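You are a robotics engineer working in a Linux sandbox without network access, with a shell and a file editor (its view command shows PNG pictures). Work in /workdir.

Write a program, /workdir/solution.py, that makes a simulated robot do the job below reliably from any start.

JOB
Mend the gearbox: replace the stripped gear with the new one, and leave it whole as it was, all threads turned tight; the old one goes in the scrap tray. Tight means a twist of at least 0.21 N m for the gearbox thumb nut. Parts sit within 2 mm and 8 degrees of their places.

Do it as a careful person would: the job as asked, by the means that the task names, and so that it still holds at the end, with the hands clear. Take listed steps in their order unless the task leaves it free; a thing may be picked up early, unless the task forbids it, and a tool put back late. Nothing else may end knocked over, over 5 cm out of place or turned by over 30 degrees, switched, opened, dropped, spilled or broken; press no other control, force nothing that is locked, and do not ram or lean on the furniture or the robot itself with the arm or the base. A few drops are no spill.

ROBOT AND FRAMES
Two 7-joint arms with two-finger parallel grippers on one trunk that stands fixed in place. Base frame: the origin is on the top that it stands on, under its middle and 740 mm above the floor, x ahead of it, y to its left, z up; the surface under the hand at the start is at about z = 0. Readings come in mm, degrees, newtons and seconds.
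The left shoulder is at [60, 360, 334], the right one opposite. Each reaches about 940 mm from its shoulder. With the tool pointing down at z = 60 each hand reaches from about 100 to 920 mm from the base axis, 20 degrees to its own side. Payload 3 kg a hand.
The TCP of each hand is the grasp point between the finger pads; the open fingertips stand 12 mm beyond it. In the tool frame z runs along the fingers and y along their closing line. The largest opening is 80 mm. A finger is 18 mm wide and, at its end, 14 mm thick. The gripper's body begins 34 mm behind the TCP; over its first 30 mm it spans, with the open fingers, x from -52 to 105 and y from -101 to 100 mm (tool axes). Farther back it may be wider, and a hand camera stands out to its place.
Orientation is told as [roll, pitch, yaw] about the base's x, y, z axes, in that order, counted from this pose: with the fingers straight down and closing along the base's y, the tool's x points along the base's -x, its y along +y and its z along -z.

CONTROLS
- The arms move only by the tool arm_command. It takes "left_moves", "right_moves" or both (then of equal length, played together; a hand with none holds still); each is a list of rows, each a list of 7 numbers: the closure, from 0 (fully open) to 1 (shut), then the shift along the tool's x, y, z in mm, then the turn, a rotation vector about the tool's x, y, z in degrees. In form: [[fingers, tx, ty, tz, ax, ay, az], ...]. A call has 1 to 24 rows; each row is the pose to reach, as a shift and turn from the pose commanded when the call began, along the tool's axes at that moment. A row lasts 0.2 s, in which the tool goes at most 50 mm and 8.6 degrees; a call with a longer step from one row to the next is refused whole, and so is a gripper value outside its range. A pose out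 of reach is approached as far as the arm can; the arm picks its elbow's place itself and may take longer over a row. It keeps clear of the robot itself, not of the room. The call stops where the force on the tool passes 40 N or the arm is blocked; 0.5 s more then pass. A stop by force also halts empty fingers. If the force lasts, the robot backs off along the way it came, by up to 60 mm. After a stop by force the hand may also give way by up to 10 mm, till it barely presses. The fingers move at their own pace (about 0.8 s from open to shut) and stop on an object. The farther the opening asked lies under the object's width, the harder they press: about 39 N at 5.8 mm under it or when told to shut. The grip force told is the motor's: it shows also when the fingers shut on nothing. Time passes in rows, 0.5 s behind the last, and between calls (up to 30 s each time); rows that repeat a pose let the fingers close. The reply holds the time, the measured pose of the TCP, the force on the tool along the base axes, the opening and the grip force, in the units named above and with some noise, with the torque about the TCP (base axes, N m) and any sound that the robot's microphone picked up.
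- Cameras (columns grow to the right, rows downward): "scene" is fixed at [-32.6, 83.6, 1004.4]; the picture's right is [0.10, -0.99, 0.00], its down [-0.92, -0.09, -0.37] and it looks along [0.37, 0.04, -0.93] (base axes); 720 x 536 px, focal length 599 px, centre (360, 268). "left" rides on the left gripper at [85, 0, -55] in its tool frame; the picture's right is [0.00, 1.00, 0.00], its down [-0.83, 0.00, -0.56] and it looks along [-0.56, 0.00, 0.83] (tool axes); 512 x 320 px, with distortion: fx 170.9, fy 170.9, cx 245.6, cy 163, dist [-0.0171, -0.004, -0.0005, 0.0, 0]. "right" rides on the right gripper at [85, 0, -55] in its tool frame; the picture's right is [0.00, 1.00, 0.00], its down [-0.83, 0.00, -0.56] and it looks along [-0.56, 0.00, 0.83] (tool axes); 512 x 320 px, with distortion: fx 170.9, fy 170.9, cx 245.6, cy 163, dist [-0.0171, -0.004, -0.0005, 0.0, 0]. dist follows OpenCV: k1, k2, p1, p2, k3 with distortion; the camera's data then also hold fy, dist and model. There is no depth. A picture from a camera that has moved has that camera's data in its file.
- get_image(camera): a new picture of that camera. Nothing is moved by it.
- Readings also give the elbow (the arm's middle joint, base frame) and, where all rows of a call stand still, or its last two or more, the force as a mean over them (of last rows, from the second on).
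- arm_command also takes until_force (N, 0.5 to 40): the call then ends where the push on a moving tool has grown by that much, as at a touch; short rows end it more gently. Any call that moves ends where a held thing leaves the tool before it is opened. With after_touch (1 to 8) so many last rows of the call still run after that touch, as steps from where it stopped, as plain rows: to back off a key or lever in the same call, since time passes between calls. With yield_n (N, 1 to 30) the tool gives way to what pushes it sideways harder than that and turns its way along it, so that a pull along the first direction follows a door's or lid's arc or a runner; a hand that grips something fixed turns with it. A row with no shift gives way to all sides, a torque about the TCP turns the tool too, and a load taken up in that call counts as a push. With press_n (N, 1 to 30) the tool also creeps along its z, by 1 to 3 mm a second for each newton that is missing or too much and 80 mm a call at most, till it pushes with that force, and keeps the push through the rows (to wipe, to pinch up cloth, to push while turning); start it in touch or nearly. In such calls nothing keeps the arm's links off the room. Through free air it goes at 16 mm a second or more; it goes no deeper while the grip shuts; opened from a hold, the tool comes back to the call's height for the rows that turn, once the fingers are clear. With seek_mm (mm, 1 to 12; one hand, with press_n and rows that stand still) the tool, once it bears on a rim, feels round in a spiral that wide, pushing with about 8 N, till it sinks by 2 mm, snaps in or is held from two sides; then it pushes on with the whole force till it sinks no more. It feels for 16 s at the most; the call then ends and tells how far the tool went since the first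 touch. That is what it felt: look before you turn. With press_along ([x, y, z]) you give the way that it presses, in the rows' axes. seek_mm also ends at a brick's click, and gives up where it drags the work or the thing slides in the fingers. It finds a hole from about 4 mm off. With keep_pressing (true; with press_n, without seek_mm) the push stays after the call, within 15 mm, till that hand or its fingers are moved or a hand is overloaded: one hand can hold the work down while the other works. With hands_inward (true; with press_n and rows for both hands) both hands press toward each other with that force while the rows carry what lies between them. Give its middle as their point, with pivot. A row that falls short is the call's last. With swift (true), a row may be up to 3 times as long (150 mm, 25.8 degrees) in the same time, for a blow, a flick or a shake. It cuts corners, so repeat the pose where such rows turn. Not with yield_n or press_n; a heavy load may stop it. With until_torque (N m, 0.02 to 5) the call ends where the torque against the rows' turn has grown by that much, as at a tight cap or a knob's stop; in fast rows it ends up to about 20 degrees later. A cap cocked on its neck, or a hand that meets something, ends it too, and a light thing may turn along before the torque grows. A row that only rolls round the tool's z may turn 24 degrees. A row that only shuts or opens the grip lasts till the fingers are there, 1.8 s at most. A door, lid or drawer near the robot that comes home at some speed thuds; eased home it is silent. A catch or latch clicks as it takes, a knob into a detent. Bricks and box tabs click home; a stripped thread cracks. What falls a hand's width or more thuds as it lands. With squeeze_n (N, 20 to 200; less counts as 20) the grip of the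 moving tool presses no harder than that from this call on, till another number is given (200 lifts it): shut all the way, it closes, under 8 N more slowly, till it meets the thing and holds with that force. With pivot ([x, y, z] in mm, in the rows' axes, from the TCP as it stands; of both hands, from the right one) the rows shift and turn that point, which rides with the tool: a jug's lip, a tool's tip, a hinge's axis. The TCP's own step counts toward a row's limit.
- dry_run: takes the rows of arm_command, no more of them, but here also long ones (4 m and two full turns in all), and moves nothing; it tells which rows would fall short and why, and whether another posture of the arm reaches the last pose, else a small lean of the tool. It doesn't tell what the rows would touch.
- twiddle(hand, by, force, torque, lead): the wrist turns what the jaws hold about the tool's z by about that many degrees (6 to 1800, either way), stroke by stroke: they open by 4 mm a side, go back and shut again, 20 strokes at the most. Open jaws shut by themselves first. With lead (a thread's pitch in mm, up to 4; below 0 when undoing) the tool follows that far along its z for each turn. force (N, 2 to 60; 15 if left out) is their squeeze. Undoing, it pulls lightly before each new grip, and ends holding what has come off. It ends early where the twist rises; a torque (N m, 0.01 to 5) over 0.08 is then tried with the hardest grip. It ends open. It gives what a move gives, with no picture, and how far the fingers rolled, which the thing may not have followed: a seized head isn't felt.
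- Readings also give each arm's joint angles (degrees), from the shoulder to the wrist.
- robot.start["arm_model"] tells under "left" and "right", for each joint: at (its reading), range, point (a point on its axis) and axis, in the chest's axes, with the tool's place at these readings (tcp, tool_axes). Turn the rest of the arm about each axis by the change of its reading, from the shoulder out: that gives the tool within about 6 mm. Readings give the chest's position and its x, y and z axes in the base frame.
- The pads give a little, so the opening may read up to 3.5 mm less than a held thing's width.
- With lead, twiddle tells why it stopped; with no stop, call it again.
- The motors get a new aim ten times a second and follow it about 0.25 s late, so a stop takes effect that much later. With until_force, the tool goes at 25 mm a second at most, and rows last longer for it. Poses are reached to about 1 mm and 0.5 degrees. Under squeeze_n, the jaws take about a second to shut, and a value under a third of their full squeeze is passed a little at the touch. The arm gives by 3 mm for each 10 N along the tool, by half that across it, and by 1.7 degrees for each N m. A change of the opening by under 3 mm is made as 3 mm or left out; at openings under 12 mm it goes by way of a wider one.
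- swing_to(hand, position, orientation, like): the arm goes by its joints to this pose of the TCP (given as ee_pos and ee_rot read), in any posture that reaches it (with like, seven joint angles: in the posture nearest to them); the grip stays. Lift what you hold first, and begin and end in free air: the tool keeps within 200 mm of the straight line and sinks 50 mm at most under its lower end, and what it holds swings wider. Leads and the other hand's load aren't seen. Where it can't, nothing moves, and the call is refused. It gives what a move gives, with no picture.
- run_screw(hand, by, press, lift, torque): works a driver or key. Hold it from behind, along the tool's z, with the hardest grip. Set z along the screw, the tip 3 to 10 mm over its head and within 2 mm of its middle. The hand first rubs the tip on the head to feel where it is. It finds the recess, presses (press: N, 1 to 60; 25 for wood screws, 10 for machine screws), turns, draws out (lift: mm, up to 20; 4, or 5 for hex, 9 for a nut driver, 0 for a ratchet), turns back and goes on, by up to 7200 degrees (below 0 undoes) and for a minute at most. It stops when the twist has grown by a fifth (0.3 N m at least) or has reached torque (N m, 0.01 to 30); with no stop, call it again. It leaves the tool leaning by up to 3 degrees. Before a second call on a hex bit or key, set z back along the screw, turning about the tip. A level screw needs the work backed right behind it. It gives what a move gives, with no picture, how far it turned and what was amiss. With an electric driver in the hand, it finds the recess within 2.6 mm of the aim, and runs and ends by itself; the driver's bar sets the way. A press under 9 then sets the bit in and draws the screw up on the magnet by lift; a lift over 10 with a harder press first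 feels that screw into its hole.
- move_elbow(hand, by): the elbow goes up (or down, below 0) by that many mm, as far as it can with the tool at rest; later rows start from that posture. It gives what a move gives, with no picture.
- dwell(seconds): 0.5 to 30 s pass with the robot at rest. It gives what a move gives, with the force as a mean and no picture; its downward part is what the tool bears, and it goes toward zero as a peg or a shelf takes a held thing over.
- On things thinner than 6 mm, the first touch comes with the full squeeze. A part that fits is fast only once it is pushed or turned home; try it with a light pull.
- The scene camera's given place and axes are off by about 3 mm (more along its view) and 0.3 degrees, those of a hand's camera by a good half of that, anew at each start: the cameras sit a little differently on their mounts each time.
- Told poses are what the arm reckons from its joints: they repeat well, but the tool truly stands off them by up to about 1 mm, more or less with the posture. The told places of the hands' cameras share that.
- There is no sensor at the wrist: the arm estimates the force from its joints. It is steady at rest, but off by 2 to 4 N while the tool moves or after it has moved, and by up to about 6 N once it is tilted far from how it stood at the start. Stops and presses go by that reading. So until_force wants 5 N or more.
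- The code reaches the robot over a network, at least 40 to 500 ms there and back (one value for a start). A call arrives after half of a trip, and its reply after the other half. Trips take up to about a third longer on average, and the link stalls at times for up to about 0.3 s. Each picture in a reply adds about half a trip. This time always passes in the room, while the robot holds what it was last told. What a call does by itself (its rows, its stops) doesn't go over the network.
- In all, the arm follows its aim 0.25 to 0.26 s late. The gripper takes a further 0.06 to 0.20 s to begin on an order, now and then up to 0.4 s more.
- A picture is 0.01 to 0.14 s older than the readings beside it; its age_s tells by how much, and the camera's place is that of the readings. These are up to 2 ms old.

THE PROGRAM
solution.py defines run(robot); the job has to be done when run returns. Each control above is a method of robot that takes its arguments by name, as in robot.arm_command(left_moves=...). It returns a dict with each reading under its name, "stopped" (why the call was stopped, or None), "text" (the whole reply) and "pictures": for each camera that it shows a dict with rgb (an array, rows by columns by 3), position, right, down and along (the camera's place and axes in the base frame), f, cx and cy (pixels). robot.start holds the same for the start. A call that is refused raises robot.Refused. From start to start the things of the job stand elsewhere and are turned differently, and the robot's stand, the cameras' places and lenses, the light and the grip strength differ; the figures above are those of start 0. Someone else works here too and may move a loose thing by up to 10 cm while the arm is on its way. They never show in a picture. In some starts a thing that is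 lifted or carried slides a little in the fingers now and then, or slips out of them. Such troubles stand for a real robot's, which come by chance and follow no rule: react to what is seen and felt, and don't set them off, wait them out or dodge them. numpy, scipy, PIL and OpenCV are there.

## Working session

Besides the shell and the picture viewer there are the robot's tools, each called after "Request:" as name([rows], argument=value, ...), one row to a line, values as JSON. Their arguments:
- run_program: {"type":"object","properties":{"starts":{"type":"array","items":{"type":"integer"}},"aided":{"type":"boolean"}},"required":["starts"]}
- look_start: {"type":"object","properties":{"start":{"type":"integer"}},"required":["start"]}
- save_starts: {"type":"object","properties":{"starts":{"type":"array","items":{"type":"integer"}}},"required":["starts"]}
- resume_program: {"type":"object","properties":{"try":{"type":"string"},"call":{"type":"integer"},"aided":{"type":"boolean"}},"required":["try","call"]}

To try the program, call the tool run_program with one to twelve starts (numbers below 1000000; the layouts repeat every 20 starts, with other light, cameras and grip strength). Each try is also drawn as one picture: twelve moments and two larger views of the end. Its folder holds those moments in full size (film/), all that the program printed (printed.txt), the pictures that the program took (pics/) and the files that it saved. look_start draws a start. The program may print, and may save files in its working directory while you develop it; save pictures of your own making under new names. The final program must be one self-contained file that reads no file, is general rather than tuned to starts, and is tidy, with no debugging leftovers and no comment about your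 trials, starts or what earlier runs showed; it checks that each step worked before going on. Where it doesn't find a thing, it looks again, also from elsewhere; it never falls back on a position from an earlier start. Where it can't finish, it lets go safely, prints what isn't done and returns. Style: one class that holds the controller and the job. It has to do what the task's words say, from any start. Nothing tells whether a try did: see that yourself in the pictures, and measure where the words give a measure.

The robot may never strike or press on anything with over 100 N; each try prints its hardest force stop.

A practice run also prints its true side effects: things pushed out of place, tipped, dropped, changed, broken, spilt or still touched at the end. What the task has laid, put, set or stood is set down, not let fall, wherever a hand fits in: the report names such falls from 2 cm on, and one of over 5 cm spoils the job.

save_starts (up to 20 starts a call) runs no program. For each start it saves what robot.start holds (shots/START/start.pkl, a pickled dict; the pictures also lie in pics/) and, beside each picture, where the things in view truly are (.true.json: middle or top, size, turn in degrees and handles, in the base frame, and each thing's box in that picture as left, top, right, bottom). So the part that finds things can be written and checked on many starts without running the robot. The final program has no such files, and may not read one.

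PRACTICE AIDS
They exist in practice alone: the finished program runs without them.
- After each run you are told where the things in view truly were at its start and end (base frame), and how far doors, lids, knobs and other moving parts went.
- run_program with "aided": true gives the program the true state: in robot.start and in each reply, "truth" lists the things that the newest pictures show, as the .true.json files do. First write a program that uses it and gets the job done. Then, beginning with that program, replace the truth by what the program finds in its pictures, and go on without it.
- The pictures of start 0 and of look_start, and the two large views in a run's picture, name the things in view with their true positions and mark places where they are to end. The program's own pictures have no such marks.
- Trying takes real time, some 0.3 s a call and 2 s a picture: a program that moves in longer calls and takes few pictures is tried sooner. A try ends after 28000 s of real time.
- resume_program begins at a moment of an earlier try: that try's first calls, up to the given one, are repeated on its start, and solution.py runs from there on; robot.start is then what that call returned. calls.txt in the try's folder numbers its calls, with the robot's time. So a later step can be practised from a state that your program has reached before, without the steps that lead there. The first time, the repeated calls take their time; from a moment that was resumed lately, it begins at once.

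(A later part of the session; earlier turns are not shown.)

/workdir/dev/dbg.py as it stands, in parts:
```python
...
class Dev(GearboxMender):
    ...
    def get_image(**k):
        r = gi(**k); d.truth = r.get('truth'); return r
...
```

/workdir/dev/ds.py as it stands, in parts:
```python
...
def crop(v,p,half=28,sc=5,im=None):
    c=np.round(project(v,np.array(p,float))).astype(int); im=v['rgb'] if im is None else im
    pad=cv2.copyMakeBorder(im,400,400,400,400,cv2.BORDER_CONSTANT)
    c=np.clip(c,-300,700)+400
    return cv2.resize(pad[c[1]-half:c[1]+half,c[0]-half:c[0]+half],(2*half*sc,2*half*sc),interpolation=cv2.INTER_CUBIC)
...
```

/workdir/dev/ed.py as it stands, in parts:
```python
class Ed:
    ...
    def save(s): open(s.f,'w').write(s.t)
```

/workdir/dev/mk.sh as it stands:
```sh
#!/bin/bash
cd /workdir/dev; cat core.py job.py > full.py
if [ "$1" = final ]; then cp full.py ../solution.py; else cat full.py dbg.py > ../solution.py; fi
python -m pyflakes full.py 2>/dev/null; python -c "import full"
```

Request:
run_program(starts=[146,147,148,149,150,151,152,153,154,155,156,157])

```text
start 146: the program ran to its end; ended at 487 s after 243 calls; force stops 0; side effects: none; picture: runs/045_start146/film.png
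truly, at the start (base frame, mm): gearbox body middle [255.0, -50.0, 42.0], turned -90.0 degrees; camera platform middle [255.0, -90.0, 57.0], turned -90.0 degrees; new gear middle [250.0, -265.0, 15.0], turned -90.0 degrees; bridge bar middle [255.0, -38.0, 66.0], turned -90.0 degrees; gearbox thumb nut middle [255.0, -38.0, 77.0], turned -90.0 degrees; stripped gear middle [257.0, -38.0, 51.0], turned -90.0 degrees; pan scrap top [319.0, 211.0, 4.0], turned -77.0 degrees; gearbox leaflet middle [545.0, 66.0, 133.0], turned -87.0 degrees; scrap tray middle [319.0, 211.0, 15.0], turned -77.0 degrees; spares tray middle [285.0, -290.0, 6.0], turned -90.0 degrees
truly, at the end (base frame, mm): gearbox body middle [255.0, -50.0, 42.0], turned -90.0 degrees; camera platform middle [255.0, -90.0, 57.0], turned -90.0 degrees; new gear middle [255.0, -38.0, 51.0], turned 0.0 degrees; bridge bar middle [255.0, -38.0, 66.0], turned -90.0 degrees; gearbox thumb nut middle [255.0, -38.0, 77.0], turned 156.0 degrees; stripped gear middle [317.0, 208.0, 15.0], turned 180.0 degrees; pan scrap top [319.0, 212.0, 4.0], turned -77.0 degrees
The gearbox is mended.

start 147: the program ran to its end; ended at 430 s after 234 calls; force stops 0; side effects: none; picture: runs/045_start147/film.png
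truly, at the start (base frame, mm): gearbox body middle [305.0, 0.0, 42.0], turned -90.0 degrees; camera platform middle [305.0, -40.0, 57.0], turned -90.0 degrees; new gear middle [300.0, -215.0, 15.0], turned -90.0 degrees; bridge bar middle [305.0, 12.0, 66.0], turned -90.0 degrees; gearbox thumb nut middle [305.0, 12.0, 77.0], turned -90.0 degrees; stripped gear middle [307.0, 12.0, 51.0], turned -90.0 degrees; pan scrap top [363.0, 246.0, 4.0], turned -61.0 degrees; gearbox leaflet middle [587.0, -69.0, 133.0], turned -95.0 degrees; scrap tray middle [363.0, 246.0, 15.0], turned -61.0 degrees; spares tray middle [335.0, -240.0, 6.0], turned -90.0 degrees
truly, at the end (base frame, mm): gearbox body middle [305.0, 0.0, 42.0], turned -90.0 degrees; camera platform middle [305.0, -40.0, 57.0], turned -89.0 degrees; new gear middle [305.0, 12.0, 51.0], turned -76.0 degrees; bridge bar middle [305.0, 12.0, 66.0], turned -90.0 degrees; gearbox thumb nut middle [305.0, 12.0, 77.0], turned 173.0 degrees; stripped gear middle [362.0, 244.0, 15.0], turned -135.0 degrees; pan scrap top [363.0, 246.0, 4.0], turned -61.0 degrees
The gearbox is mended.

start 148: the program ran to its end; ended at 776 s after 316 calls; force stops 0; side effects: none; picture: runs/045_start148/film.png
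truly, at the start (base frame, mm): gearbox body middle [253.0, 83.0, 42.0], turned -107.0 degrees; camera platform middle [241.0, 45.0, 57.0], turned -107.0 degrees; new gear middle [300.0, -165.0, 15.0], turned -90.0 degrees; bridge bar middle [256.0, 95.0, 66.0], turned -107.0 degrees; gearbox thumb nut middle [256.0, 95.0, 77.0], turned -107.0 degrees; stripped gear middle [258.0, 94.0, 51.0], turned -107.0 degrees; pan scrap top [375.0, 280.0, 4.0], turned -93.0 degrees; gearbox leaflet middle [630.0, 97.0, 133.0], turned -91.0 degrees; scrap tray middle [375.0, 280.0, 15.0], turned -93.0 degrees; spares tray middle [335.0, -190.0, 6.0], turned -90.0 degrees
truly, at the end (base frame, mm): gearbox body middle [253.0, 83.0, 42.0], turned -107.0 degrees; camera platform middle [241.0, 45.0, 57.0], turned -107.0 degrees; new gear middle [256.0, 95.0, 51.0], turned -93.0 degrees; bridge bar middle [256.0, 95.0, 66.0], turned -107.0 degrees; gearbox thumb nut middle [256.0, 95.0, 77.0], turned -123.0 degrees; stripped gear middle [379.0, 276.0, 15.0], turned -136.0 degrees; pan scrap top [375.0, 280.0, 4.0], turned -93.0 degrees
Trying again: the bridge bar has slipped out of the fingers.
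Trying again: the thumb nut has slipped out of the fingers.
Trying again: the thumb nut has slipped out of the fingers.
Trying again: the thumb nut has slipped out of the fingers.
The gearbox is mended.

start 149: the program ran to its end; ended at 467 s after 248 calls; force stops 0; side effects: none; picture: runs/045_start149/film.png
truly, at the start (base frame, mm): gearbox body middle [192.0, 80.0, 42.0], turned -114.0 degrees; camera platform middle [176.0, 43.0, 57.0], turned -114.0 degrees; new gear middle [250.0, -165.0, 15.0], turned -90.0 degrees; bridge bar middle [196.0, 91.0, 66.0], turned -114.0 degrees; gearbox thumb nut middle [196.0, 91.0, 77.0], turned -114.0 degrees; stripped gear middle [198.0, 90.0, 51.0], turned -114.0 degrees; pan scrap top [335.0, 312.0, 4.0], turned -90.0 degrees; gearbox leaflet middle [567.0, 53.0, 133.0], turned -89.0 degrees; scrap tray middle [335.0, 312.0, 15.0], turned -90.0 degrees; spares tray middle [285.0, -190.0, 6.0], turned -90.0 degrees
truly, at the end (base frame, mm): gearbox body middle [192.0, 80.0, 42.0], turned -114.0 degrees; camera platform middle [176.0, 43.0, 57.0], turned -114.0 degrees; new gear middle [196.0, 91.0, 51.0], turned 82.0 degrees; bridge bar middle [197.0, 91.0, 66.0], turned -113.0 degrees; gearbox thumb nut middle [196.0, 91.0, 77.0], turned -82.0 degrees; stripped gear middle [336.0, 307.0, 15.0], turned -136.0 degrees; pan scrap top [335.0, 312.0, 4.0], turned -90.0 degrees
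The gearbox is mended.

start 150: the program ran to its end; ended at 537 s after 257 calls; force stops 0; side effects: none; picture: runs/045_start150/film.png
truly, at the start (base frame, mm): gearbox body middle [305.0, 0.0, 42.0], turned -90.0 degrees; camera platform middle [305.0, -40.0, 57.0], turned -90.0 degrees; new gear middle [300.0, -215.0, 15.0], turned -90.0 degrees; bridge bar middle [305.0, 12.0, 66.0], turned -90.0 degrees; gearbox thumb nut middle [305.0, 12.0, 77.0], turned -90.0 degrees; stripped gear middle [307.0, 12.0, 51.0], turned -90.0 degrees; pan scrap top [387.0, 247.0, 4.0], turned -110.0 degrees; gearbox leaflet middle [585.0, -81.0, 133.0], turned -96.0 degrees; spares tray middle [335.0, -240.0, 6.0], turned -90.0 degrees; scrap tray middle [387.0, 247.0, 15.0], turned -110.0 degrees
truly, at the end (base frame, mm): gearbox body middle [304.0, 0.0, 42.0], turned -89.0 degrees; camera platform middle [305.0, -40.0, 57.0], turned -89.0 degrees; new gear middle [304.0, 11.0, 51.0], turned -75.0 degrees; bridge bar middle [305.0, 12.0, 66.0], turned -90.0 degrees; gearbox thumb nut middle [304.0, 12.0, 77.0], turned 165.0 degrees; stripped gear middle [386.0, 245.0, 15.0], turned -135.0 degrees; pan scrap top [387.0, 247.0, 4.0], turned -110.0 degrees
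The gearbox is mended.

start 151: the program ran to its end; ended at 497 s after 241 calls; force stops 0; side effects: none; picture: runs/045_start151/film.png
truly, at the start (base frame, mm): gearbox body middle [231.0, 140.0, 42.0], turned -105.0 degrees; camera platform middle [221.0, 101.0, 57.0], turned -105.0 degrees; new gear middle [300.0, -115.0, 15.0], turned -90.0 degrees; bridge bar middle [234.0, 151.0, 66.0], turned -105.0 degrees; gearbox thumb nut middle [234.0, 151.0, 77.0], turned -105.0 degrees; stripped gear middle [236.0, 151.0, 51.0], turned -105.0 degrees; pan scrap top [367.0, 333.0, 4.0], turned -96.0 degrees; gearbox leaflet middle [589.0, 71.0, 133.0], turned -100.0 degrees; scrap tray middle [367.0, 333.0, 15.0], turned -96.0 degrees; spares tray middle [335.0, -140.0, 6.0], turned -90.0 degrees
truly, at the end (base frame, mm): gearbox body middle [231.0, 140.0, 42.0], turned -105.0 degrees; camera platform middle [221.0, 101.0, 57.0], turned -107.0 degrees; new gear middle [234.0, 152.0, 51.0], turned -119.0 degrees; bridge bar middle [234.0, 152.0, 66.0], turned -105.0 degrees; gearbox thumb nut middle [234.0, 152.0, 77.0], turned 122.0 degrees; stripped gear middle [369.0, 329.0, 15.0], turned -136.0 degrees; pan scrap top [367.0, 333.0, 4.0], turned -96.0 degrees
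Trying again: the new gear is no longer where it was.
The gearbox is mended.

start 152: the program ran to its end; ended at 643 s after 291 calls; force stops 0; side effects: none; picture: runs/045_start152/film.png
truly, at the start (base frame, mm): gearbox body middle [305.0, -50.0, 42.0], turned -90.0 degrees; camera platform middle [305.0, -90.0, 57.0], turned -90.0 degrees; new gear middle [300.0, -265.0, 15.0], turned -90.0 degrees; bridge bar middle [305.0, -38.0, 66.0], turned -90.0 degrees; gearbox thumb nut middle [305.0, -38.0, 77.0], turned -90.0 degrees; stripped gear middle [307.0, -38.0, 51.0], turned -90.0 degrees; pan scrap top [339.0, 213.0, 4.0], turned -81.0 degrees; gearbox leaflet middle [603.0, -165.0, 133.0], turned -97.0 degrees; spares tray middle [335.0, -290.0, 6.0], turned -90.0 degrees; scrap tray middle [339.0, 213.0, 15.0], turned -81.0 degrees
truly, at the end (base frame, mm): gearbox body middle [305.0, -50.0, 42.0], turned -90.0 degrees; camera platform middle [305.0, -90.0, 57.0], turned -90.0 degrees; new gear middle [305.0, -38.0, 51.0], turned -76.0 degrees; bridge bar middle [305.0, -38.0, 66.0], turned -90.0 degrees; gearbox thumb nut middle [305.0, -38.0, 77.0], turned -66.0 degrees; stripped gear middle [339.0, 208.0, 15.0], turned -123.0 degrees; pan scrap top [339.0, 213.0, 4.0], turned -81.0 degrees
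Trying again: the bridge bar has slipped out of the fingers.
Trying again: the thumb nut is no longer where it was.
Trying again: the thumb nut has slipped out of the fingers.
The gearbox is mended.

start 153: the program ran to its end; ended at 490 s after 263 calls; force stops 0; side effects: none; picture: runs/045_start153/film.png
truly, at the start (base frame, mm): gearbox body middle [284.0, -69.0, 42.0], turned -137.0 degrees; camera platform middle [255.0, -96.0, 57.0], turned -137.0 degrees; new gear middle [343.0, -334.0, 15.0], turned -85.0 degrees; bridge bar middle [292.0, -60.0, 66.0], turned -137.0 degrees; gearbox thumb nut middle [292.0, -60.0, 77.0], turned -137.0 degrees; stripped gear middle [294.0, -61.0, 51.0], turned -137.0 degrees; pan scrap top [391.0, 138.0, 4.0], turned -64.0 degrees; gearbox leaflet middle [620.0, -110.0, 133.0], turned -89.0 degrees; spares tray middle [380.0, -356.0, 6.0], turned -85.0 degrees; scrap tray middle [391.0, 138.0, 15.0], turned -64.0 degrees
truly, at the end (base frame, mm): gearbox body middle [284.0, -69.0, 42.0], turned -137.0 degrees; camera platform middle [254.0, -96.0, 57.0], turned -137.0 degrees; new gear middle [292.0, -61.0, 51.0], turned -106.0 degrees; bridge bar middle [292.0, -61.0, 66.0], turned -137.0 degrees; gearbox thumb nut middle [292.0, -60.0, 77.0], turned 70.0 degrees; stripped gear middle [393.0, 134.0, 15.0], turned -166.0 degrees; pan scrap top [391.0, 138.0, 4.0], turned -64.0 degrees
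The gearbox is mended.

start 154: the program ran to its end; ended at 479 s after 249 calls; force stops 0; side effects: none; picture: runs/045_start154/film.png
truly, at the start (base frame, mm): gearbox body middle [305.0, 0.0, 42.0], turned -90.0 degrees; camera platform middle [305.0, -40.0, 57.0], turned -90.0 degrees; new gear middle [300.0, -215.0, 15.0], turned -90.0 degrees; bridge bar middle [305.0, 12.0, 66.0], turned -90.0 degrees; gearbox thumb nut middle [305.0, 12.0, 77.0], turned -90.0 degrees; stripped gear middle [307.0, 12.0, 51.0], turned -90.0 degrees; pan scrap top [376.0, 244.0, 4.0], turned -125.0 degrees; gearbox leaflet middle [610.0, -21.0, 133.0], turned -88.0 degrees; scrap tray middle [376.0, 244.0, 15.0], turned -125.0 degrees; spares tray middle [335.0, -240.0, 6.0], turned -90.0 degrees
truly, at the end (base frame, mm): gearbox body middle [305.0, 0.0, 42.0], turned -90.0 degrees; camera platform middle [305.0, -40.0, 57.0], turned -89.0 degrees; new gear middle [305.0, 12.0, 51.0], turned -75.0 degrees; bridge bar middle [305.0, 12.0, 66.0], turned -90.0 degrees; gearbox thumb nut middle [305.0, 12.0, 77.0], turned -12.0 degrees; stripped gear middle [377.0, 241.0, 15.0], turned -81.0 degrees; pan scrap top [376.0, 244.0, 4.0], turned -125.0 degrees
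The gearbox is mended.

start 155: the program ran to its end; ended at 595 s after 303 calls; force stops 1, the hardest at 40 N; side effects: none; picture: runs/045_start155/film.png
truly, at the start (base frame, mm): gearbox body middle [309.0, 1.0, 42.0], turned -89.0 degrees; camera platform middle [310.0, -39.0, 57.0], turned -89.0 degrees; new gear middle [307.0, -214.0, 15.0], turned -89.0 degrees; bridge bar middle [309.0, 13.0, 66.0], turned -89.0 degrees; gearbox thumb nut middle [309.0, 13.0, 77.0], turned -89.0 degrees; stripped gear middle [311.0, 13.0, 51.0], turned -89.0 degrees; pan scrap top [414.0, 235.0, 4.0], turned -56.0 degrees; scrap tray middle [414.0, 235.0, 15.0], turned -56.0 degrees; gearbox leaflet middle [620.0, 2.0, 133.0], turned -91.0 degrees; spares tray middle [342.0, -238.0, 6.0], turned -89.0 degrees
truly, at the end (base frame, mm): gearbox body middle [308.0, -1.0, 42.0], turned -73.0 degrees; camera platform middle [320.0, -40.0, 57.0], turned -74.0 degrees; new gear middle [305.0, 10.0, 51.0], turned -58.0 degrees; bridge bar middle [305.0, 10.0, 66.0], turned -73.0 degrees; gearbox thumb nut middle [305.0, 10.0, 77.0], turned -136.0 degrees; stripped gear middle [410.0, 234.0, 15.0], turned 157.0 degrees; pan scrap top [414.0, 235.0, 4.0], turned -56.0 degrees
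Trying again: the thumb nut is stuck.
Trying again: the thumb nut does not turn.
Trying again: the bridge bar is no longer where it was.
Trying again: the bridge bar could not be gripped where it lay.
The gearbox is mended.

start 156: the program ran to its end; ended at 504 s after 257 calls; force stops 0; side effects: none; picture: runs/045_start156/film.png
truly, at the start (base frame, mm): gearbox body middle [305.0, 100.0, 42.0], turned -90.0 degrees; camera platform middle [305.0, 60.0, 57.0], turned -90.0 degrees; new gear middle [300.0, -115.0, 15.0], turned -90.0 degrees; bridge bar middle [305.0, 112.0, 66.0], turned -90.0 degrees; gearbox thumb nut middle [305.0, 112.0, 77.0], turned -90.0 degrees; stripped gear middle [307.0, 112.0, 51.0], turned -90.0 degrees; pan scrap top [339.0, 365.0, 4.0], turned -92.0 degrees; gearbox leaflet middle [577.0, 55.0, 133.0], turned -85.0 degrees; spares tray middle [335.0, -140.0, 6.0], turned -90.0 degrees; scrap tray middle [339.0, 365.0, 15.0], turned -92.0 degrees
truly, at the end (base frame, mm): gearbox body middle [305.0, 100.0, 42.0], turned -90.0 degrees; camera platform middle [305.0, 60.0, 57.0], turned -88.0 degrees; new gear middle [304.0, 112.0, 51.0], turned -91.0 degrees; bridge bar middle [305.0, 112.0, 66.0], turned -90.0 degrees; gearbox thumb nut middle [305.0, 112.0, 77.0], turned -10.0 degrees; stripped gear middle [341.0, 360.0, 15.0], turned -136.0 degrees; pan scrap top [339.0, 365.0, 4.0], turned -92.0 degrees
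Trying again: the bridge bar is no longer where it was.
The gearbox is mended.

start 157: the program ran to its end; ended at 444 s after 214 calls; force stops 0; side effects: none; picture: runs/045_start157/film.png
truly, at the start (base frame, mm): gearbox body middle [309.0, 16.0, 42.0], turned -118.0 degrees; camera platform middle [290.0, -19.0, 57.0], turned -118.0 degrees; new gear middle [320.0, -243.0, 15.0], turned -90.0 degrees; bridge bar middle [314.0, 27.0, 66.0], turned -118.0 degrees; gearbox thumb nut middle [314.0, 27.0, 77.0], turned -118.0 degrees; stripped gear middle [316.0, 26.0, 51.0], turned -118.0 degrees; pan scrap top [371.0, 270.0, 4.0], turned -80.0 degrees; gearbox leaflet middle [615.0, 3.0, 133.0], turned -90.0 degrees; spares tray middle [355.0, -268.0, 6.0], turned -90.0 degrees; scrap tray middle [371.0, 270.0, 15.0], turned -80.0 degrees
truly, at the end (base frame, mm): gearbox body middle [309.0, 17.0, 42.0], turned -118.0 degrees; camera platform middle [290.0, -19.0, 57.0], turned -118.0 degrees; new gear middle [314.0, 27.0, 51.0], turned -103.0 degrees; bridge bar middle [314.0, 27.0, 66.0], turned -117.0 degrees; gearbox thumb nut middle [314.0, 27.0, 77.0], turned 121.0 degrees; stripped gear middle [372.0, 263.0, 15.0], turned -135.0 degrees; pan scrap top [371.0, 270.0, 4.0], turned -80.0 degrees
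The gearbox is mended.
```

```bash
cd /workdir; ls runs/045_start155 runs/045_start155/film; ls runs/045_start155/pics | grep png | head -20 | paste -sd' '; sed -n 1,110p runs/045_start155/calls.txt | awk '{printf "%s:%s%s ", $1, $2, ($4=="get_image"?"*":"")}' | fold -w 200; dev/mk.sh
```

```text
runs/045_start155:
calls.txt
film
film.png
pics
printed.txt
solution.py

runs/045_start155/film:
00_0s.png
01_32s.png
02_54s.png
03_88s.png
04_110s.png
05_137s.png
06_175s.png
07_224s.png
08_281s.png
09_406s.png
10_504s.png
11_595s.png
000_left.png 000_right.png 000_scene.png 003_right.png 006_right.png 008_right.png 011_right.png 013_right.png 018_right.png 065_right.png 072_right.png 076_right.png 088_right.png 092_right.png 102_right.png 111_right.png 114_right.png 118_right.png 130_right.png 132_right.png
1:1.6 2:4.2 3:4.3* 4:11.5 5:11.6* 6:14.2 7:14.3* 8:16.9 9:16.9* 10:20.1 11:20.2* 12:21.6 13:23.9 14:25.1 15:25.2* 16:26.1 17:26.8 18:31.6 19:32.8 20:35.5 21:38.3 22:40.9 23:43.7 24:46.3 25:49.0 26:51.
6 27:54.4 28:56.9 29:60.1 30:62.7 31:65.4 32:68.0 33:70.8 34:73.3 35:76.1 36:78.7 37:81.7 38:84.5 39:87.7 40:90.2 41:93.4 42:96.0 43:98.7 44:101.3 45:104.0 46:106.6 47:108.6 48:108.6* 49:109.8 50:111.
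4 51:112.3 52:113.7 53:114.9 54:114.9* 55:115.9 56:116.7 57:116.7* 58:117.6 59:122.4 60:124.2 61:126.8 62:130.0 63:131.8 64:133.3 65:134.7 66:136.2 67:136.3* 68:137.3 69:138.2 70:138.3* 71:139.2 72:14
4.0 73:145.9 74:148.5 75:151.7 76:154.2 77:156.7 78:156.7* 79:157.9 80:159.2 81:161.4 82:165.8 83:170.2 84:171.2 85:173.0 86:173.1* 87:175.1 88:175.2* 89:176.4 90:178.3 91:179.7 92:179.8* 93:180.7 94:
185.4 95:186.4 96:188.8 97:193.0 98:198.1 99:201.6 100:202.6 101:204.4 102:204.4* 103:207.8 104:207.8* 105:209.3 106:211.7 107:213.5 108:213.5* 109:214.5 110:219.2 
```

Request:
run_program(starts=[155])

```text
start 155: the program ran to its end; ended at 457 s after 242 calls; force stops 0; side effects: none; picture: runs/046_start155/film.png
truly, at the start (base frame, mm): gearbox body middle [309.0, 1.0, 42.0], turned -89.0 degrees; camera platform middle [310.0, -39.0, 57.0], turned -89.0 degrees; new gear middle [307.0, -214.0, 15.0], turned -89.0 degrees; bridge bar middle [309.0, 13.0, 66.0], turned -89.0 degrees; gearbox thumb nut middle [309.0, 13.0, 77.0], turned -89.0 degrees; stripped gear middle [311.0, 13.0, 51.0], turned -89.0 degrees; pan scrap top [414.0, 235.0, 4.0], turned -56.0 degrees; scrap tray middle [414.0, 235.0, 15.0], turned -56.0 degrees; gearbox leaflet middle [620.0, 2.0, 133.0], turned -91.0 degrees; spares tray middle [342.0, -238.0, 6.0], turned -89.0 degrees
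truly, at the end (base frame, mm): gearbox body middle [309.0, 1.0, 42.0], turned -89.0 degrees; camera platform middle [310.0, -39.0, 57.0], turned -89.0 degrees; new gear middle [309.0, 13.0, 51.0], turned -75.0 degrees; bridge bar middle [309.0, 13.0, 66.0], turned -89.0 degrees; gearbox thumb nut middle [309.0, 13.0, 77.0], turned 168.0 degrees; stripped gear middle [411.0, 234.0, 15.0], turned 149.0 degrees; pan scrap top [414.0, 235.0, 4.0], turned -56.0 degrees
Trying again: the thumb nut has slipped out of the fingers.
The gearbox is mended.
t 457.0 calls 242 emax 358.1 twists [0.12, 0.11, -0.08, 0.01, 0.08, 0.73, 0.55, 0.33]
```

```bash
cd /workdir; cat > solution.py <<'EOF'
def run(robot):
    r = robot.start
    print([l for l in r["text"].split("\n") if not l.startswith(("left_", "chest")) and "joint" not in l and "elbow" not in l])
EOF
python - <<'EOF'
from PIL import Image
ims=[Image.open(f'/workdir/runs/045_start155/pics/{n}_right.png').crop((126,60,386,270)).resize((520,420),Image.BICUBIC) for n in ('018','065','072','076','088','092')]
M=Image.new('RGB',(1560,840))
for k,i in enumerate(ims): M.paste(i,(k%3*520,k//3*420))
M.save('/tmp/v.png')
EOF
```

```text
(no output)
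```

View /tmp/v.png

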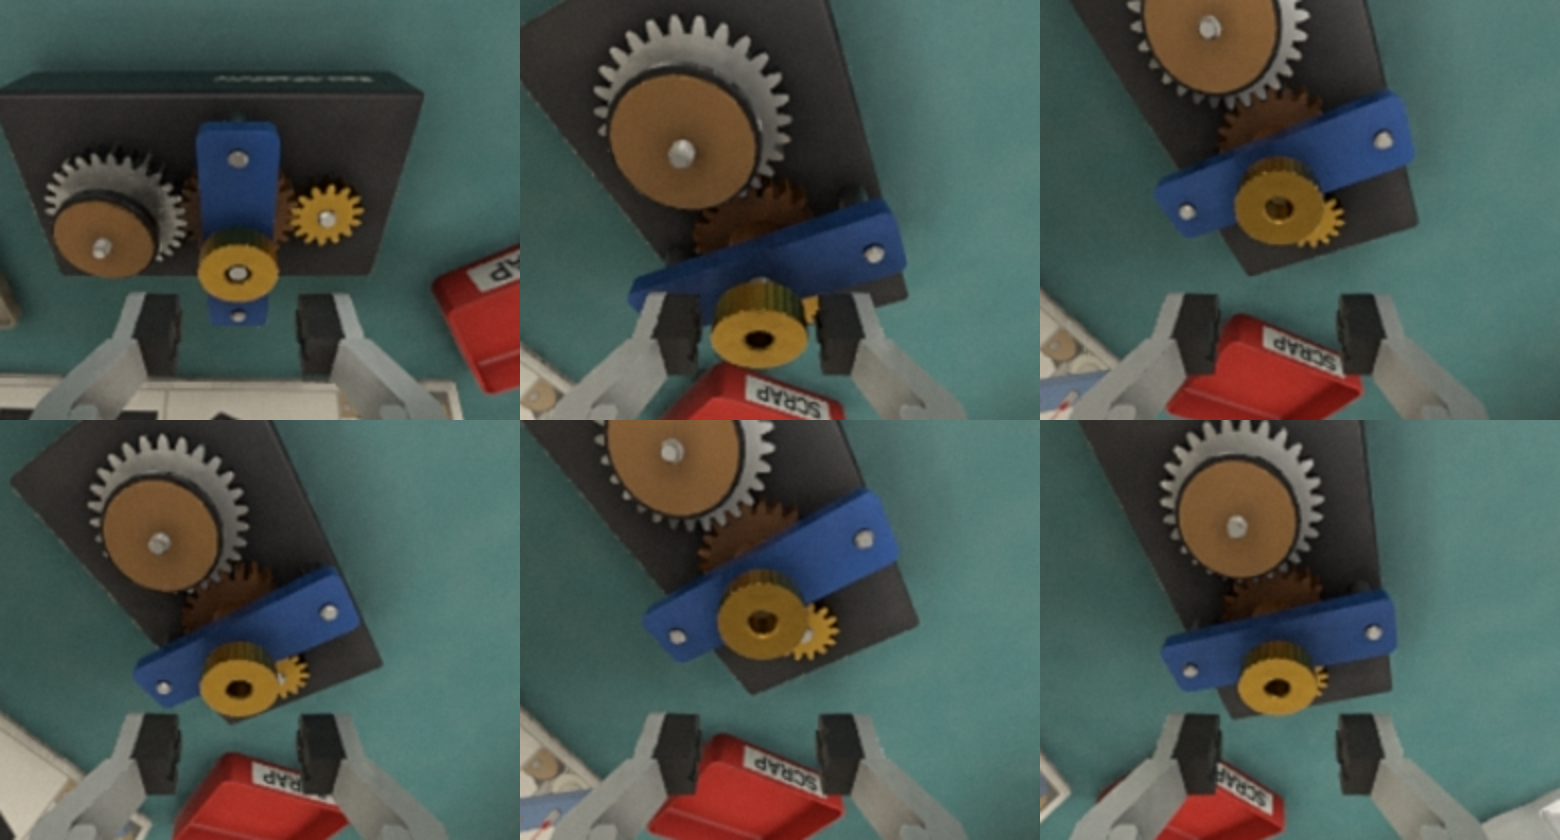

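Request:
resume_program(try="045_start155", call=50)

```text
start 155: the program ran to its end; ended at 111 s after 0 calls; force stops 0; side effects: pan nut is still touched; picture: runs/047_start155/film.png
truly, at the start (base frame, mm): gearbox body middle [309.0, 1.0, 42.0], turned -89.0 degrees; camera platform middle [310.0, -39.0, 57.0], turned -89.0 degrees; new gear middle [307.0, -214.0, 15.0], turned -89.0 degrees; bridge bar middle [309.0, 13.0, 66.0], turned -89.0 degrees; gearbox thumb nut middle [309.0, 13.0, 77.0], turned -89.0 degrees; stripped gear middle [311.0, 13.0, 51.0], turned -89.0 degrees; pan scrap top [414.0, 235.0, 4.0], turned -56.0 degrees; scrap tray middle [414.0, 235.0, 15.0], turned -56.0 degrees; gearbox leaflet middle [620.0, 2.0, 133.0], turned -91.0 degrees; spares tray middle [342.0, -238.0, 6.0], turned -89.0 degrees
truly, at the end (base frame, mm): gearbox body middle [309.0, 1.0, 42.0], turned -89.0 degrees; camera platform middle [310.0, -39.0, 57.0], turned -89.0 degrees; new gear middle [307.0, -214.0, 15.0], turned -89.0 degrees; bridge bar middle [309.0, 13.0, 66.0], turned -89.0 degrees; gearbox thumb nut middle [309.0, 13.0, 85.0], turned -88.0 degrees; stripped gear middle [311.0, 13.0, 51.0], turned -89.0 degrees; pan scrap top [414.0, 235.0, 4.0], turned -56.0 degrees; scrap tray middle [414.0, 235.0, 15.0], turned -56.0 degrees; spares tray middle [342.0, -238.0, 6.0], turned -89.0 degrees; gearbox leaflet middle [620.0, 2.0, 133.0], turned -91.0 degrees
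['t: 111.4', 'right_ee_pos: [308.5, 13.1, 99.5]', 'right_ee_rot: [0.0, -0.1, 67.9]', 'right_contact_force: [-0.4, -2.4, -1.6]', 'right_ft_torque: [0.18, -0.04, 0.05]', 'right_gripper_width: 26.9', 'right_grasp_force: 35.0', "stopped in row 4 (right hand): the force on the tool changed by as much as was asked; the commanded pose now lies on the row's line, as far along as the tool got"]
```

Request:
resume_program(try="045_start155", call=63)

```text
start 155: the program ran to its end; ended at 132 s after 0 calls; force stops 1, the hardest at 40 N; side effects: pan nut is still touched; picture: runs/048_start155/film.png
truly, at the start (base frame, mm): gearbox body middle [309.0, 1.0, 42.0], turned -89.0 degrees; camera platform middle [310.0, -39.0, 57.0], turned -89.0 degrees; new gear middle [307.0, -214.0, 15.0], turned -89.0 degrees; bridge bar middle [309.0, 13.0, 66.0], turned -89.0 degrees; gearbox thumb nut middle [309.0, 13.0, 77.0], turned -89.0 degrees; stripped gear middle [311.0, 13.0, 51.0], turned -89.0 degrees; pan scrap top [414.0, 235.0, 4.0], turned -56.0 degrees; scrap tray middle [414.0, 235.0, 15.0], turned -56.0 degrees; gearbox leaflet middle [620.0, 2.0, 133.0], turned -91.0 degrees; spares tray middle [342.0, -238.0, 6.0], turned -89.0 degrees
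truly, at the end (base frame, mm): gearbox body middle [309.0, 0.0, 42.0], turned -81.0 degrees; camera platform middle [315.0, -40.0, 57.0], turned -82.0 degrees; new gear middle [307.0, -214.0, 15.0], turned -89.0 degrees; bridge bar middle [307.0, 11.0, 66.0], turned -81.0 degrees; gearbox thumb nut middle [307.0, 11.0, 85.0], turned -77.0 degrees; stripped gear middle [309.0, 12.0, 51.0], turned -81.0 degrees; pan scrap top [414.0, 235.0, 4.0], turned -56.0 degrees; scrap tray middle [414.0, 235.0, 15.0], turned -56.0 degrees; spares tray middle [342.0, -238.0, 6.0], turned -89.0 degrees; gearbox leaflet middle [620.0, 2.0, 133.0], turned -91.0 degrees
['t: 131.8', 'right_ee_pos: [308.2, 13.0, 91.7]', 'right_ee_rot: [-0.2, 0.4, 47.3]', 'right_contact_force: [-1.1, -0.7, -1.0]', 'right_ft_torque: [-0.12, 0.11, 0.11]', 'right_gripper_width: 27.2', 'right_grasp_force: 35.0', 'stops so far: 1, the hardest at 40 N', 'stopped in row 6 (right hand): the force on the tool passed its limit at 40 N (the readings are from after the stop); the commanded pose is now the measured one']
```

Request:
resume_program(try="045_start155", call=42)

```text
start 155: the program ran to its end; ended at 96 s after 0 calls; force stops 0; side effects: pan nut is still touched; picture: runs/049_start155/film.png
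truly, at the start (base frame, mm): gearbox body middle [309.0, 1.0, 42.0], turned -89.0 degrees; camera platform middle [310.0, -39.0, 57.0], turned -89.0 degrees; new gear middle [307.0, -214.0, 15.0], turned -89.0 degrees; bridge bar middle [309.0, 13.0, 66.0], turned -89.0 degrees; gearbox thumb nut middle [309.0, 13.0, 77.0], turned -89.0 degrees; stripped gear middle [311.0, 13.0, 51.0], turned -89.0 degrees; pan scrap top [414.0, 235.0, 4.0], turned -56.0 degrees; scrap tray middle [414.0, 235.0, 15.0], turned -56.0 degrees; gearbox leaflet middle [620.0, 2.0, 133.0], turned -91.0 degrees; spares tray middle [342.0, -238.0, 6.0], turned -89.0 degrees
truly, at the end (base frame, mm): gearbox body middle [309.0, 1.0, 42.0], turned -89.0 degrees; camera platform middle [310.0, -39.0, 57.0], turned -89.0 degrees; new gear middle [307.0, -214.0, 15.0], turned -89.0 degrees; bridge bar middle [309.0, 13.0, 66.0], turned -89.0 degrees; gearbox thumb nut middle [309.0, 14.0, 85.0], turned -87.0 degrees; stripped gear middle [311.0, 13.0, 51.0], turned -89.0 degrees; pan scrap top [414.0, 235.0, 4.0], turned -56.0 degrees; scrap tray middle [414.0, 235.0, 15.0], turned -56.0 degrees; spares tray middle [342.0, -238.0, 6.0], turned -89.0 degrees; gearbox leaflet middle [620.0, 2.0, 133.0], turned -91.0 degrees
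['t: 96.0', 'right_ee_pos: [308.7, 14.2, 91.6]', 'right_ee_rot: [0.1, 0.1, 158.4]', 'right_contact_force: [0.4, 0.3, 1.7]', 'right_ft_torque: [-0.25, 0.29, 0.01]', 'right_gripper_width: 27.2', 'right_grasp_force: 35.0']
```

Request:
resume_program(try="045_start155", call=46)

```text
start 155: the program ran to its end; ended at 107 s after 0 calls; force stops 0; side effects: pan nut is still touched; picture: runs/050_start155/film.png
truly, at the start (base frame, mm): gearbox body middle [309.0, 1.0, 42.0], turned -89.0 degrees; camera platform middle [310.0, -39.0, 57.0], turned -89.0 degrees; new gear middle [307.0, -214.0, 15.0], turned -89.0 degrees; bridge bar middle [309.0, 13.0, 66.0], turned -89.0 degrees; gearbox thumb nut middle [309.0, 13.0, 77.0], turned -89.0 degrees; stripped gear middle [311.0, 13.0, 51.0], turned -89.0 degrees; pan scrap top [414.0, 235.0, 4.0], turned -56.0 degrees; scrap tray middle [414.0, 235.0, 15.0], turned -56.0 degrees; gearbox leaflet middle [620.0, 2.0, 133.0], turned -91.0 degrees; spares tray middle [342.0, -238.0, 6.0], turned -89.0 degrees
truly, at the end (base frame, mm): gearbox body middle [309.0, 1.0, 42.0], turned -89.0 degrees; camera platform middle [310.0, -39.0, 57.0], turned -89.0 degrees; new gear middle [307.0, -214.0, 15.0], turned -89.0 degrees; bridge bar middle [309.0, 13.0, 66.0], turned -89.0 degrees; gearbox thumb nut middle [309.0, 13.0, 85.0], turned -87.0 degrees; stripped gear middle [311.0, 13.0, 51.0], turned -89.0 degrees; pan scrap top [414.0, 235.0, 4.0], turned -56.0 degrees; scrap tray middle [414.0, 235.0, 15.0], turned -56.0 degrees; spares tray middle [342.0, -238.0, 6.0], turned -89.0 degrees; gearbox leaflet middle [620.0, 2.0, 133.0], turned -91.0 degrees
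['t: 106.6', 'right_ee_pos: [308.6, 14.0, 92.7]', 'right_ee_rot: [0.0, -0.1, 158.5]', 'right_contact_force: [-2.6, 1.0, 2.3]', 'right_ft_torque: [-0.25, 0.08, 0.0]', 'right_gripper_width: 27.2', 'right_grasp_force: 35.0']
```

Request:
resume_program(try="045_start155", call=61)

```text
start 155: the program ran to its end; ended at 127 s after 0 calls; force stops 0; side effects: pan nut is still touched; picture: runs/051_start155/film.png
truly, at the start (base frame, mm): gearbox body middle [309.0, 1.0, 42.0], turned -89.0 degrees; camera platform middle [310.0, -39.0, 57.0], turned -89.0 degrees; new gear middle [307.0, -214.0, 15.0], turned -89.0 degrees; bridge bar middle [309.0, 13.0, 66.0], turned -89.0 degrees; gearbox thumb nut middle [309.0, 13.0, 77.0], turned -89.0 degrees; stripped gear middle [311.0, 13.0, 51.0], turned -89.0 degrees; pan scrap top [414.0, 235.0, 4.0], turned -56.0 degrees; scrap tray middle [414.0, 235.0, 15.0], turned -56.0 degrees; gearbox leaflet middle [620.0, 2.0, 133.0], turned -91.0 degrees; spares tray middle [342.0, -238.0, 6.0], turned -89.0 degrees
truly, at the end (base frame, mm): gearbox body middle [309.0, 0.0, 42.0], turned -84.0 degrees; camera platform middle [313.0, -40.0, 57.0], turned -84.0 degrees; new gear middle [307.0, -214.0, 15.0], turned -89.0 degrees; bridge bar middle [308.0, 12.0, 66.0], turned -84.0 degrees; gearbox thumb nut middle [308.0, 12.0, 85.0], turned -79.0 degrees; stripped gear middle [309.0, 12.0, 51.0], turned -84.0 degrees; pan scrap top [414.0, 235.0, 4.0], turned -56.0 degrees; scrap tray middle [414.0, 235.0, 15.0], turned -56.0 degrees; spares tray middle [342.0, -238.0, 6.0], turned -89.0 degrees; gearbox leaflet middle [620.0, 2.0, 133.0], turned -91.0 degrees
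['t: 126.8', 'right_ee_pos: [307.5, 12.1, 92.2]', 'right_ee_rot: [0.1, 0.0, 158.1]', 'right_contact_force: [-6.6, -4.5, 2.6]', 'right_ft_torque: [0.06, 0.06, -0.26]', 'right_gripper_width: 27.2', 'right_grasp_force: 34.9']
```

```bash
cd /workdir; grep -l "is stuck" runs/*/printed.txt | head; cat > solution.py <<'EOF'
def run(robot):
    def show(tag, r):
        t = [t for t in robot.get_image(camera="right")["truth"] if "nut" in t["name"] or "body" in t["name"]]
        print(tag, r["right_ee_pos"], r["right_ee_rot"], r["right_contact_force"], r["right_ft_torque"], r["right_gripper_width"], (r.get("stopped") or "")[:50])
        print("    ", [{k: v for k, v in x.items() if k in ("centre", "tilt", "turn", "yaw", "turned", "yaw_deg")} for x in t])
        return t
    print(show("start", robot.start)[0].keys())
    for k in range(3):
        show("ccw", robot.arm_command(right_moves=[[1, 0, 0, 0, 0, 0, -10], [1, 0, 0, 0, 0, 0, -20]]))
    show("lift", robot.arm_command(right_moves=[[1, 0, 0, -z, 0, 0, 0] for z in (3, 6, 9, 12)], until_force=12))
EOF
```

```text
runs/014_start4/printed.txt
runs/025_start46/printed.txt
runs/045_start155/printed.txt
```

Request:
resume_program(try="045_start155", call=49, aided=true)

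```text
start 155: the program ran to its end; ended at 115 s after 9 calls; force stops 0; side effects: pan nut is still touched; picture: runs/052_start155/film.png
truly, at the start (base frame, mm): gearbox body middle [309.0, 1.0, 42.0], turned -89.0 degrees; camera platform middle [310.0, -39.0, 57.0], turned -89.0 degrees; new gear middle [307.0, -214.0, 15.0], turned -89.0 degrees; bridge bar middle [309.0, 13.0, 66.0], turned -89.0 degrees; gearbox thumb nut middle [309.0, 13.0, 77.0], turned -89.0 degrees; stripped gear middle [311.0, 13.0, 51.0], turned -89.0 degrees; pan scrap top [414.0, 235.0, 4.0], turned -56.0 degrees; scrap tray middle [414.0, 235.0, 15.0], turned -56.0 degrees; gearbox leaflet middle [620.0, 2.0, 133.0], turned -91.0 degrees; spares tray middle [342.0, -238.0, 6.0], turned -89.0 degrees
truly, at the end (base frame, mm): gearbox body middle [309.0, 1.0, 42.0], turned -89.0 degrees; camera platform middle [310.0, -39.0, 57.0], turned -89.0 degrees; new gear middle [307.0, -214.0, 15.0], turned -89.0 degrees; bridge bar middle [309.0, 13.0, 66.0], turned -89.0 degrees; gearbox thumb nut middle [308.0, 13.0, 98.0], turned -27.0 degrees; stripped gear middle [311.0, 13.0, 51.0], turned -89.0 degrees; pan scrap top [414.0, 235.0, 4.0], turned -56.0 degrees; scrap tray middle [414.0, 235.0, 15.0], turned -56.0 degrees; spares tray middle [342.0, -238.0, 6.0], turned -89.0 degrees; gearbox leaflet middle [620.0, 2.0, 133.0], turned -91.0 degrees
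start [308.9, 13.0, 91.9] [0.0, -0.2, 67.9] [-0.3, -0.2, 1.2] [-0.04, 0.21, -0.04] 27.2 
     [{'centre': [309.0, 1.0, 42.0], 'yaw': -89.0, 'tilt': 0}, {'centre': [309.0, 13.0, 85.0], 'yaw': -87.0, 'tilt': 0}]
dict_keys(['name', 'centre', 'size', 'yaw', 'tilt', 'foot_top_z'])
ccw [309.1, 12.9, 91.9] [-0.1, -0.1, 88.0] [-0.3, -1.7, -0.3] [0.14, 0.02, 0.12] 27.2 
     [{'centre': [309.0, 1.0, 42.0], 'yaw': -89.0, 'tilt': 0}, {'centre': [309.0, 13.0, 85.0], 'yaw': -67.0, 'tilt': 0}]
ccw [308.7, 13.3, 91.9] [-0.1, -0.1, 107.9] [0.1, -0.2, 0.2] [-0.03, 0.17, 0.05] 27.2 
     [{'centre': [309.0, 1.0, 42.0], 'yaw': -89.0, 'tilt': 0}, {'centre': [309.0, 14.0, 85.0], 'yaw': -47.0, 'tilt': 0}]
ccw [308.9, 13.3, 91.9] [-0.1, 0.0, 127.8] [1.6, -1.4, 1.3] [0.03, 0.22, 0.04] 27.2 
     [{'centre': [309.0, 1.0, 42.0], 'yaw': -89.0, 'tilt': 0}, {'centre': [309.0, 14.0, 85.0], 'yaw': -27.0, 'tilt': 0}]
lift [308.6, 13.2, 104.4] [-0.1, 0.0, 127.9] [0.8, -0.9, -0.3] [0.07, 0.33, 0.02] 27.2 
     [{'centre': [309.0, 1.0, 42.0], 'yaw': -89.0, 'tilt': 0}, {'centre': [308.0, 14.0, 98.0], 'yaw': -27.0, 'tilt': 0}]
```

Request:
resume_program(try="045_start155", call=44, aided=true)

```text
start 155: the program ran to its end; ended at 106 s after 9 calls; force stops 0; side effects: pan nut is still touched; picture: runs/053_start155/film.png
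truly, at the start (base frame, mm): gearbox body middle [309.0, 1.0, 42.0], turned -89.0 degrees; camera platform middle [310.0, -39.0, 57.0], turned -89.0 degrees; new gear middle [307.0, -214.0, 15.0], turned -89.0 degrees; bridge bar middle [309.0, 13.0, 66.0], turned -89.0 degrees; gearbox thumb nut middle [309.0, 13.0, 77.0], turned -89.0 degrees; stripped gear middle [311.0, 13.0, 51.0], turned -89.0 degrees; pan scrap top [414.0, 235.0, 4.0], turned -56.0 degrees; scrap tray middle [414.0, 235.0, 15.0], turned -56.0 degrees; gearbox leaflet middle [620.0, 2.0, 133.0], turned -91.0 degrees; spares tray middle [342.0, -238.0, 6.0], turned -89.0 degrees
truly, at the end (base frame, mm): gearbox body middle [309.0, 1.0, 42.0], turned -89.0 degrees; camera platform middle [310.0, -39.0, 57.0], turned -89.0 degrees; new gear middle [307.0, -214.0, 15.0], turned -89.0 degrees; bridge bar middle [309.0, 13.0, 66.0], turned -89.0 degrees; gearbox thumb nut middle [309.0, 13.0, 97.0], turned 153.0 degrees; stripped gear middle [311.0, 13.0, 51.0], turned -89.0 degrees; pan scrap top [414.0, 235.0, 4.0], turned -56.0 degrees; scrap tray middle [414.0, 235.0, 15.0], turned -56.0 degrees; spares tray middle [342.0, -238.0, 6.0], turned -89.0 degrees; gearbox leaflet middle [620.0, 2.0, 133.0], turned -91.0 degrees
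start [309.0, 13.9, 91.7] [0.1, 0.0, 158.2] [-0.1, 0.8, 1.5] [-0.13, 0.11, -0.07] 27.2 
     [{'centre': [309.0, 1.0, 42.0], 'yaw': -89.0, 'tilt': 0}, {'centre': [309.0, 14.0, 85.0], 'yaw': 93.0, 'tilt': 0}]
dict_keys(['name', 'centre', 'size', 'yaw', 'tilt', 'foot_top_z'])
ccw [308.8, 13.9, 91.7] [0.1, 0.1, 178.2] [0.9, -0.8, 1.1] [0.0, 0.22, -0.01] 27.2 
     [{'centre': [309.0, 1.0, 42.0], 'yaw': -89.0, 'tilt': 0}, {'centre': [309.0, 13.0, 85.0], 'yaw': 113.0, 'tilt': 0}]
ccw [308.8, 14.0, 91.7] [0.1, 0.1, -162.1] [-1.2, -1.2, 2.0] [-0.01, -0.04, 0.05] 27.2 
     [{'centre': [309.0, 1.0, 42.0], 'yaw': -89.0, 'tilt': 0}, {'centre': [309.0, 13.0, 85.0], 'yaw': 133.0, 'tilt': 0}]
ccw [309.3, 13.7, 91.7] [-0.1, 0.2, -141.7] [-0.6, -0.1, 2.2] [-0.02, 0.2, 0.11] 27.2 
     [{'centre': [309.0, 1.0, 42.0], 'yaw': -89.0, 'tilt': 0}, {'centre': [309.0, 13.0, 85.0], 'yaw': 153.0, 'tilt': 0}]
lift [309.4, 13.2, 104.1] [-0.1, 0.2, -141.9] [-0.2, -1.2, -0.4] [0.03, 0.36, -0.06] 27.2 
     [{'centre': [309.0, 1.0, 42.0], 'yaw': -89.0, 'tilt': 0}, {'centre': [309.0, 13.0, 97.0], 'yaw': 153.0, 'tilt': 0}]
```

```bash
cd /workdir; grep -h "is stuck" runs/014_start4/printed.txt runs/025_start46/printed.txt; cat > solution.py <<'EOF'
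def run(robot):
    def show(tag, r):
        t = [t for t in robot.get_image(camera="right")["truth"] if "nut" in t["name"] or "body" in t["name"]]
        print(tag, r["right_ee_pos"], r["right_ee_rot"][2], r["right_contact_force"], r["right_ft_torque"][2], r["right_gripper_width"], (r.get("stopped") or "")[:20], [(x["centre"], x["yaw"], x["tilt"]) for x in t], [l for l in r["text"].split("\n") if "sound" in l or "heard" in l])
    show("lift", robot.arm_command(right_moves=[[1, 0, 0, -1.5, 0, 0, 0]]))
    show("lift", robot.arm_command(right_moves=[[1, 0, 0, -1.5, 0, 0, 0]]))
    show("lift", robot.arm_command(right_moves=[[1, 0, 0, -1.5, 0, 0, 0]]))
    for k in range(3):
        show("ccw", robot.arm_command(right_moves=[[1, 0, 0, 0, 0, 0, -5], [1, 0, 0, 0, 0, 0, -10]]))
    show("lift", robot.arm_command(right_moves=[[1, 0, 0, -z, 0, 0, 0] for z in (3, 6, 9, 12)], until_force=12))
EOF
```

```text
Trying again: the thumb nut is stuck.
Trying again: the thumb nut is stuck.
Trying again: the thumb nut is stuck.
Trying again: the thumb nut is stuck.
```

Request:
resume_program(try="045_start155", call=49, aided=true)

```text
start 155: the program ran to its end; ended at 117 s after 14 calls; force stops 0; side effects: pan nut is still touched; picture: runs/054_start155/film.png
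truly, at the start (base frame, mm): gearbox body middle [309.0, 1.0, 42.0], turned -89.0 degrees; camera platform middle [310.0, -39.0, 57.0], turned -89.0 degrees; new gear middle [307.0, -214.0, 15.0], turned -89.0 degrees; bridge bar middle [309.0, 13.0, 66.0], turned -89.0 degrees; gearbox thumb nut middle [309.0, 13.0, 77.0], turned -89.0 degrees; stripped gear middle [311.0, 13.0, 51.0], turned -89.0 degrees; pan scrap top [414.0, 235.0, 4.0], turned -56.0 degrees; scrap tray middle [414.0, 235.0, 15.0], turned -56.0 degrees; gearbox leaflet middle [620.0, 2.0, 133.0], turned -91.0 degrees; spares tray middle [342.0, -238.0, 6.0], turned -89.0 degrees
truly, at the end (base frame, mm): gearbox body middle [309.0, 1.0, 42.0], turned -89.0 degrees; camera platform middle [310.0, -39.0, 57.0], turned -89.0 degrees; new gear middle [307.0, -214.0, 15.0], turned -89.0 degrees; bridge bar middle [309.0, 13.0, 66.0], turned -89.0 degrees; gearbox thumb nut middle [309.0, 14.0, 102.0], turned -56.0 degrees; stripped gear middle [311.0, 13.0, 51.0], turned -89.0 degrees; pan scrap top [414.0, 235.0, 4.0], turned -56.0 degrees; scrap tray middle [414.0, 235.0, 15.0], turned -56.0 degrees; spares tray middle [342.0, -238.0, 6.0], turned -89.0 degrees; gearbox leaflet middle [620.0, 2.0, 133.0], turned -91.0 degrees
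lift [308.8, 12.8, 93.6] 67.9 [-0.7, -1.3, -1.0] 0.19 27.2  [([309.0, 1.0, 42.0], -89.0, 0), ([309.0, 13.0, 87.0], -87.0, 0)] []
lift [308.9, 12.7, 94.6] 67.9 [-0.7, -1.4, -0.9] 0.13 27.2  [([309.0, 1.0, 42.0], -89.0, 0), ([309.0, 13.0, 88.0], -87.0, 0)] []
lift [308.8, 12.8, 96.8] 67.9 [-0.1, -0.9, -2.8] 0.02 27.2  [([309.0, 1.0, 42.0], -89.0, 0), ([309.0, 13.0, 90.0], -87.0, 0)] []
ccw [309.3, 13.3, 96.4] 77.7 [-1.3, -0.8, -0.2] 0.1 27.2  [([309.0, 1.0, 42.0], -89.0, 0), ([309.0, 14.0, 89.0], -77.0, 0)] []
ccw [309.0, 13.5, 96.8] 87.7 [-0.7, -0.5, 0.8] 0.27 27.2  [([309.0, 1.0, 42.0], -89.0, 0), ([309.0, 14.0, 90.0], -67.0, 0)] []
ccw [309.3, 13.0, 96.4] 97.7 [-1.0, 0.5, -0.1] 0.11 27.2  [([309.0, 1.0, 42.0], -89.0, 0), ([309.0, 13.0, 89.0], -57.0, 0)] []
lift [308.6, 13.4, 108.7] 98.1 [-1.3, -0.1, -1.1] -0.09 27.2  [([309.0, 1.0, 42.0], -89.0, 0), ([309.0, 14.0, 102.0], -56.0, 0)] []
```

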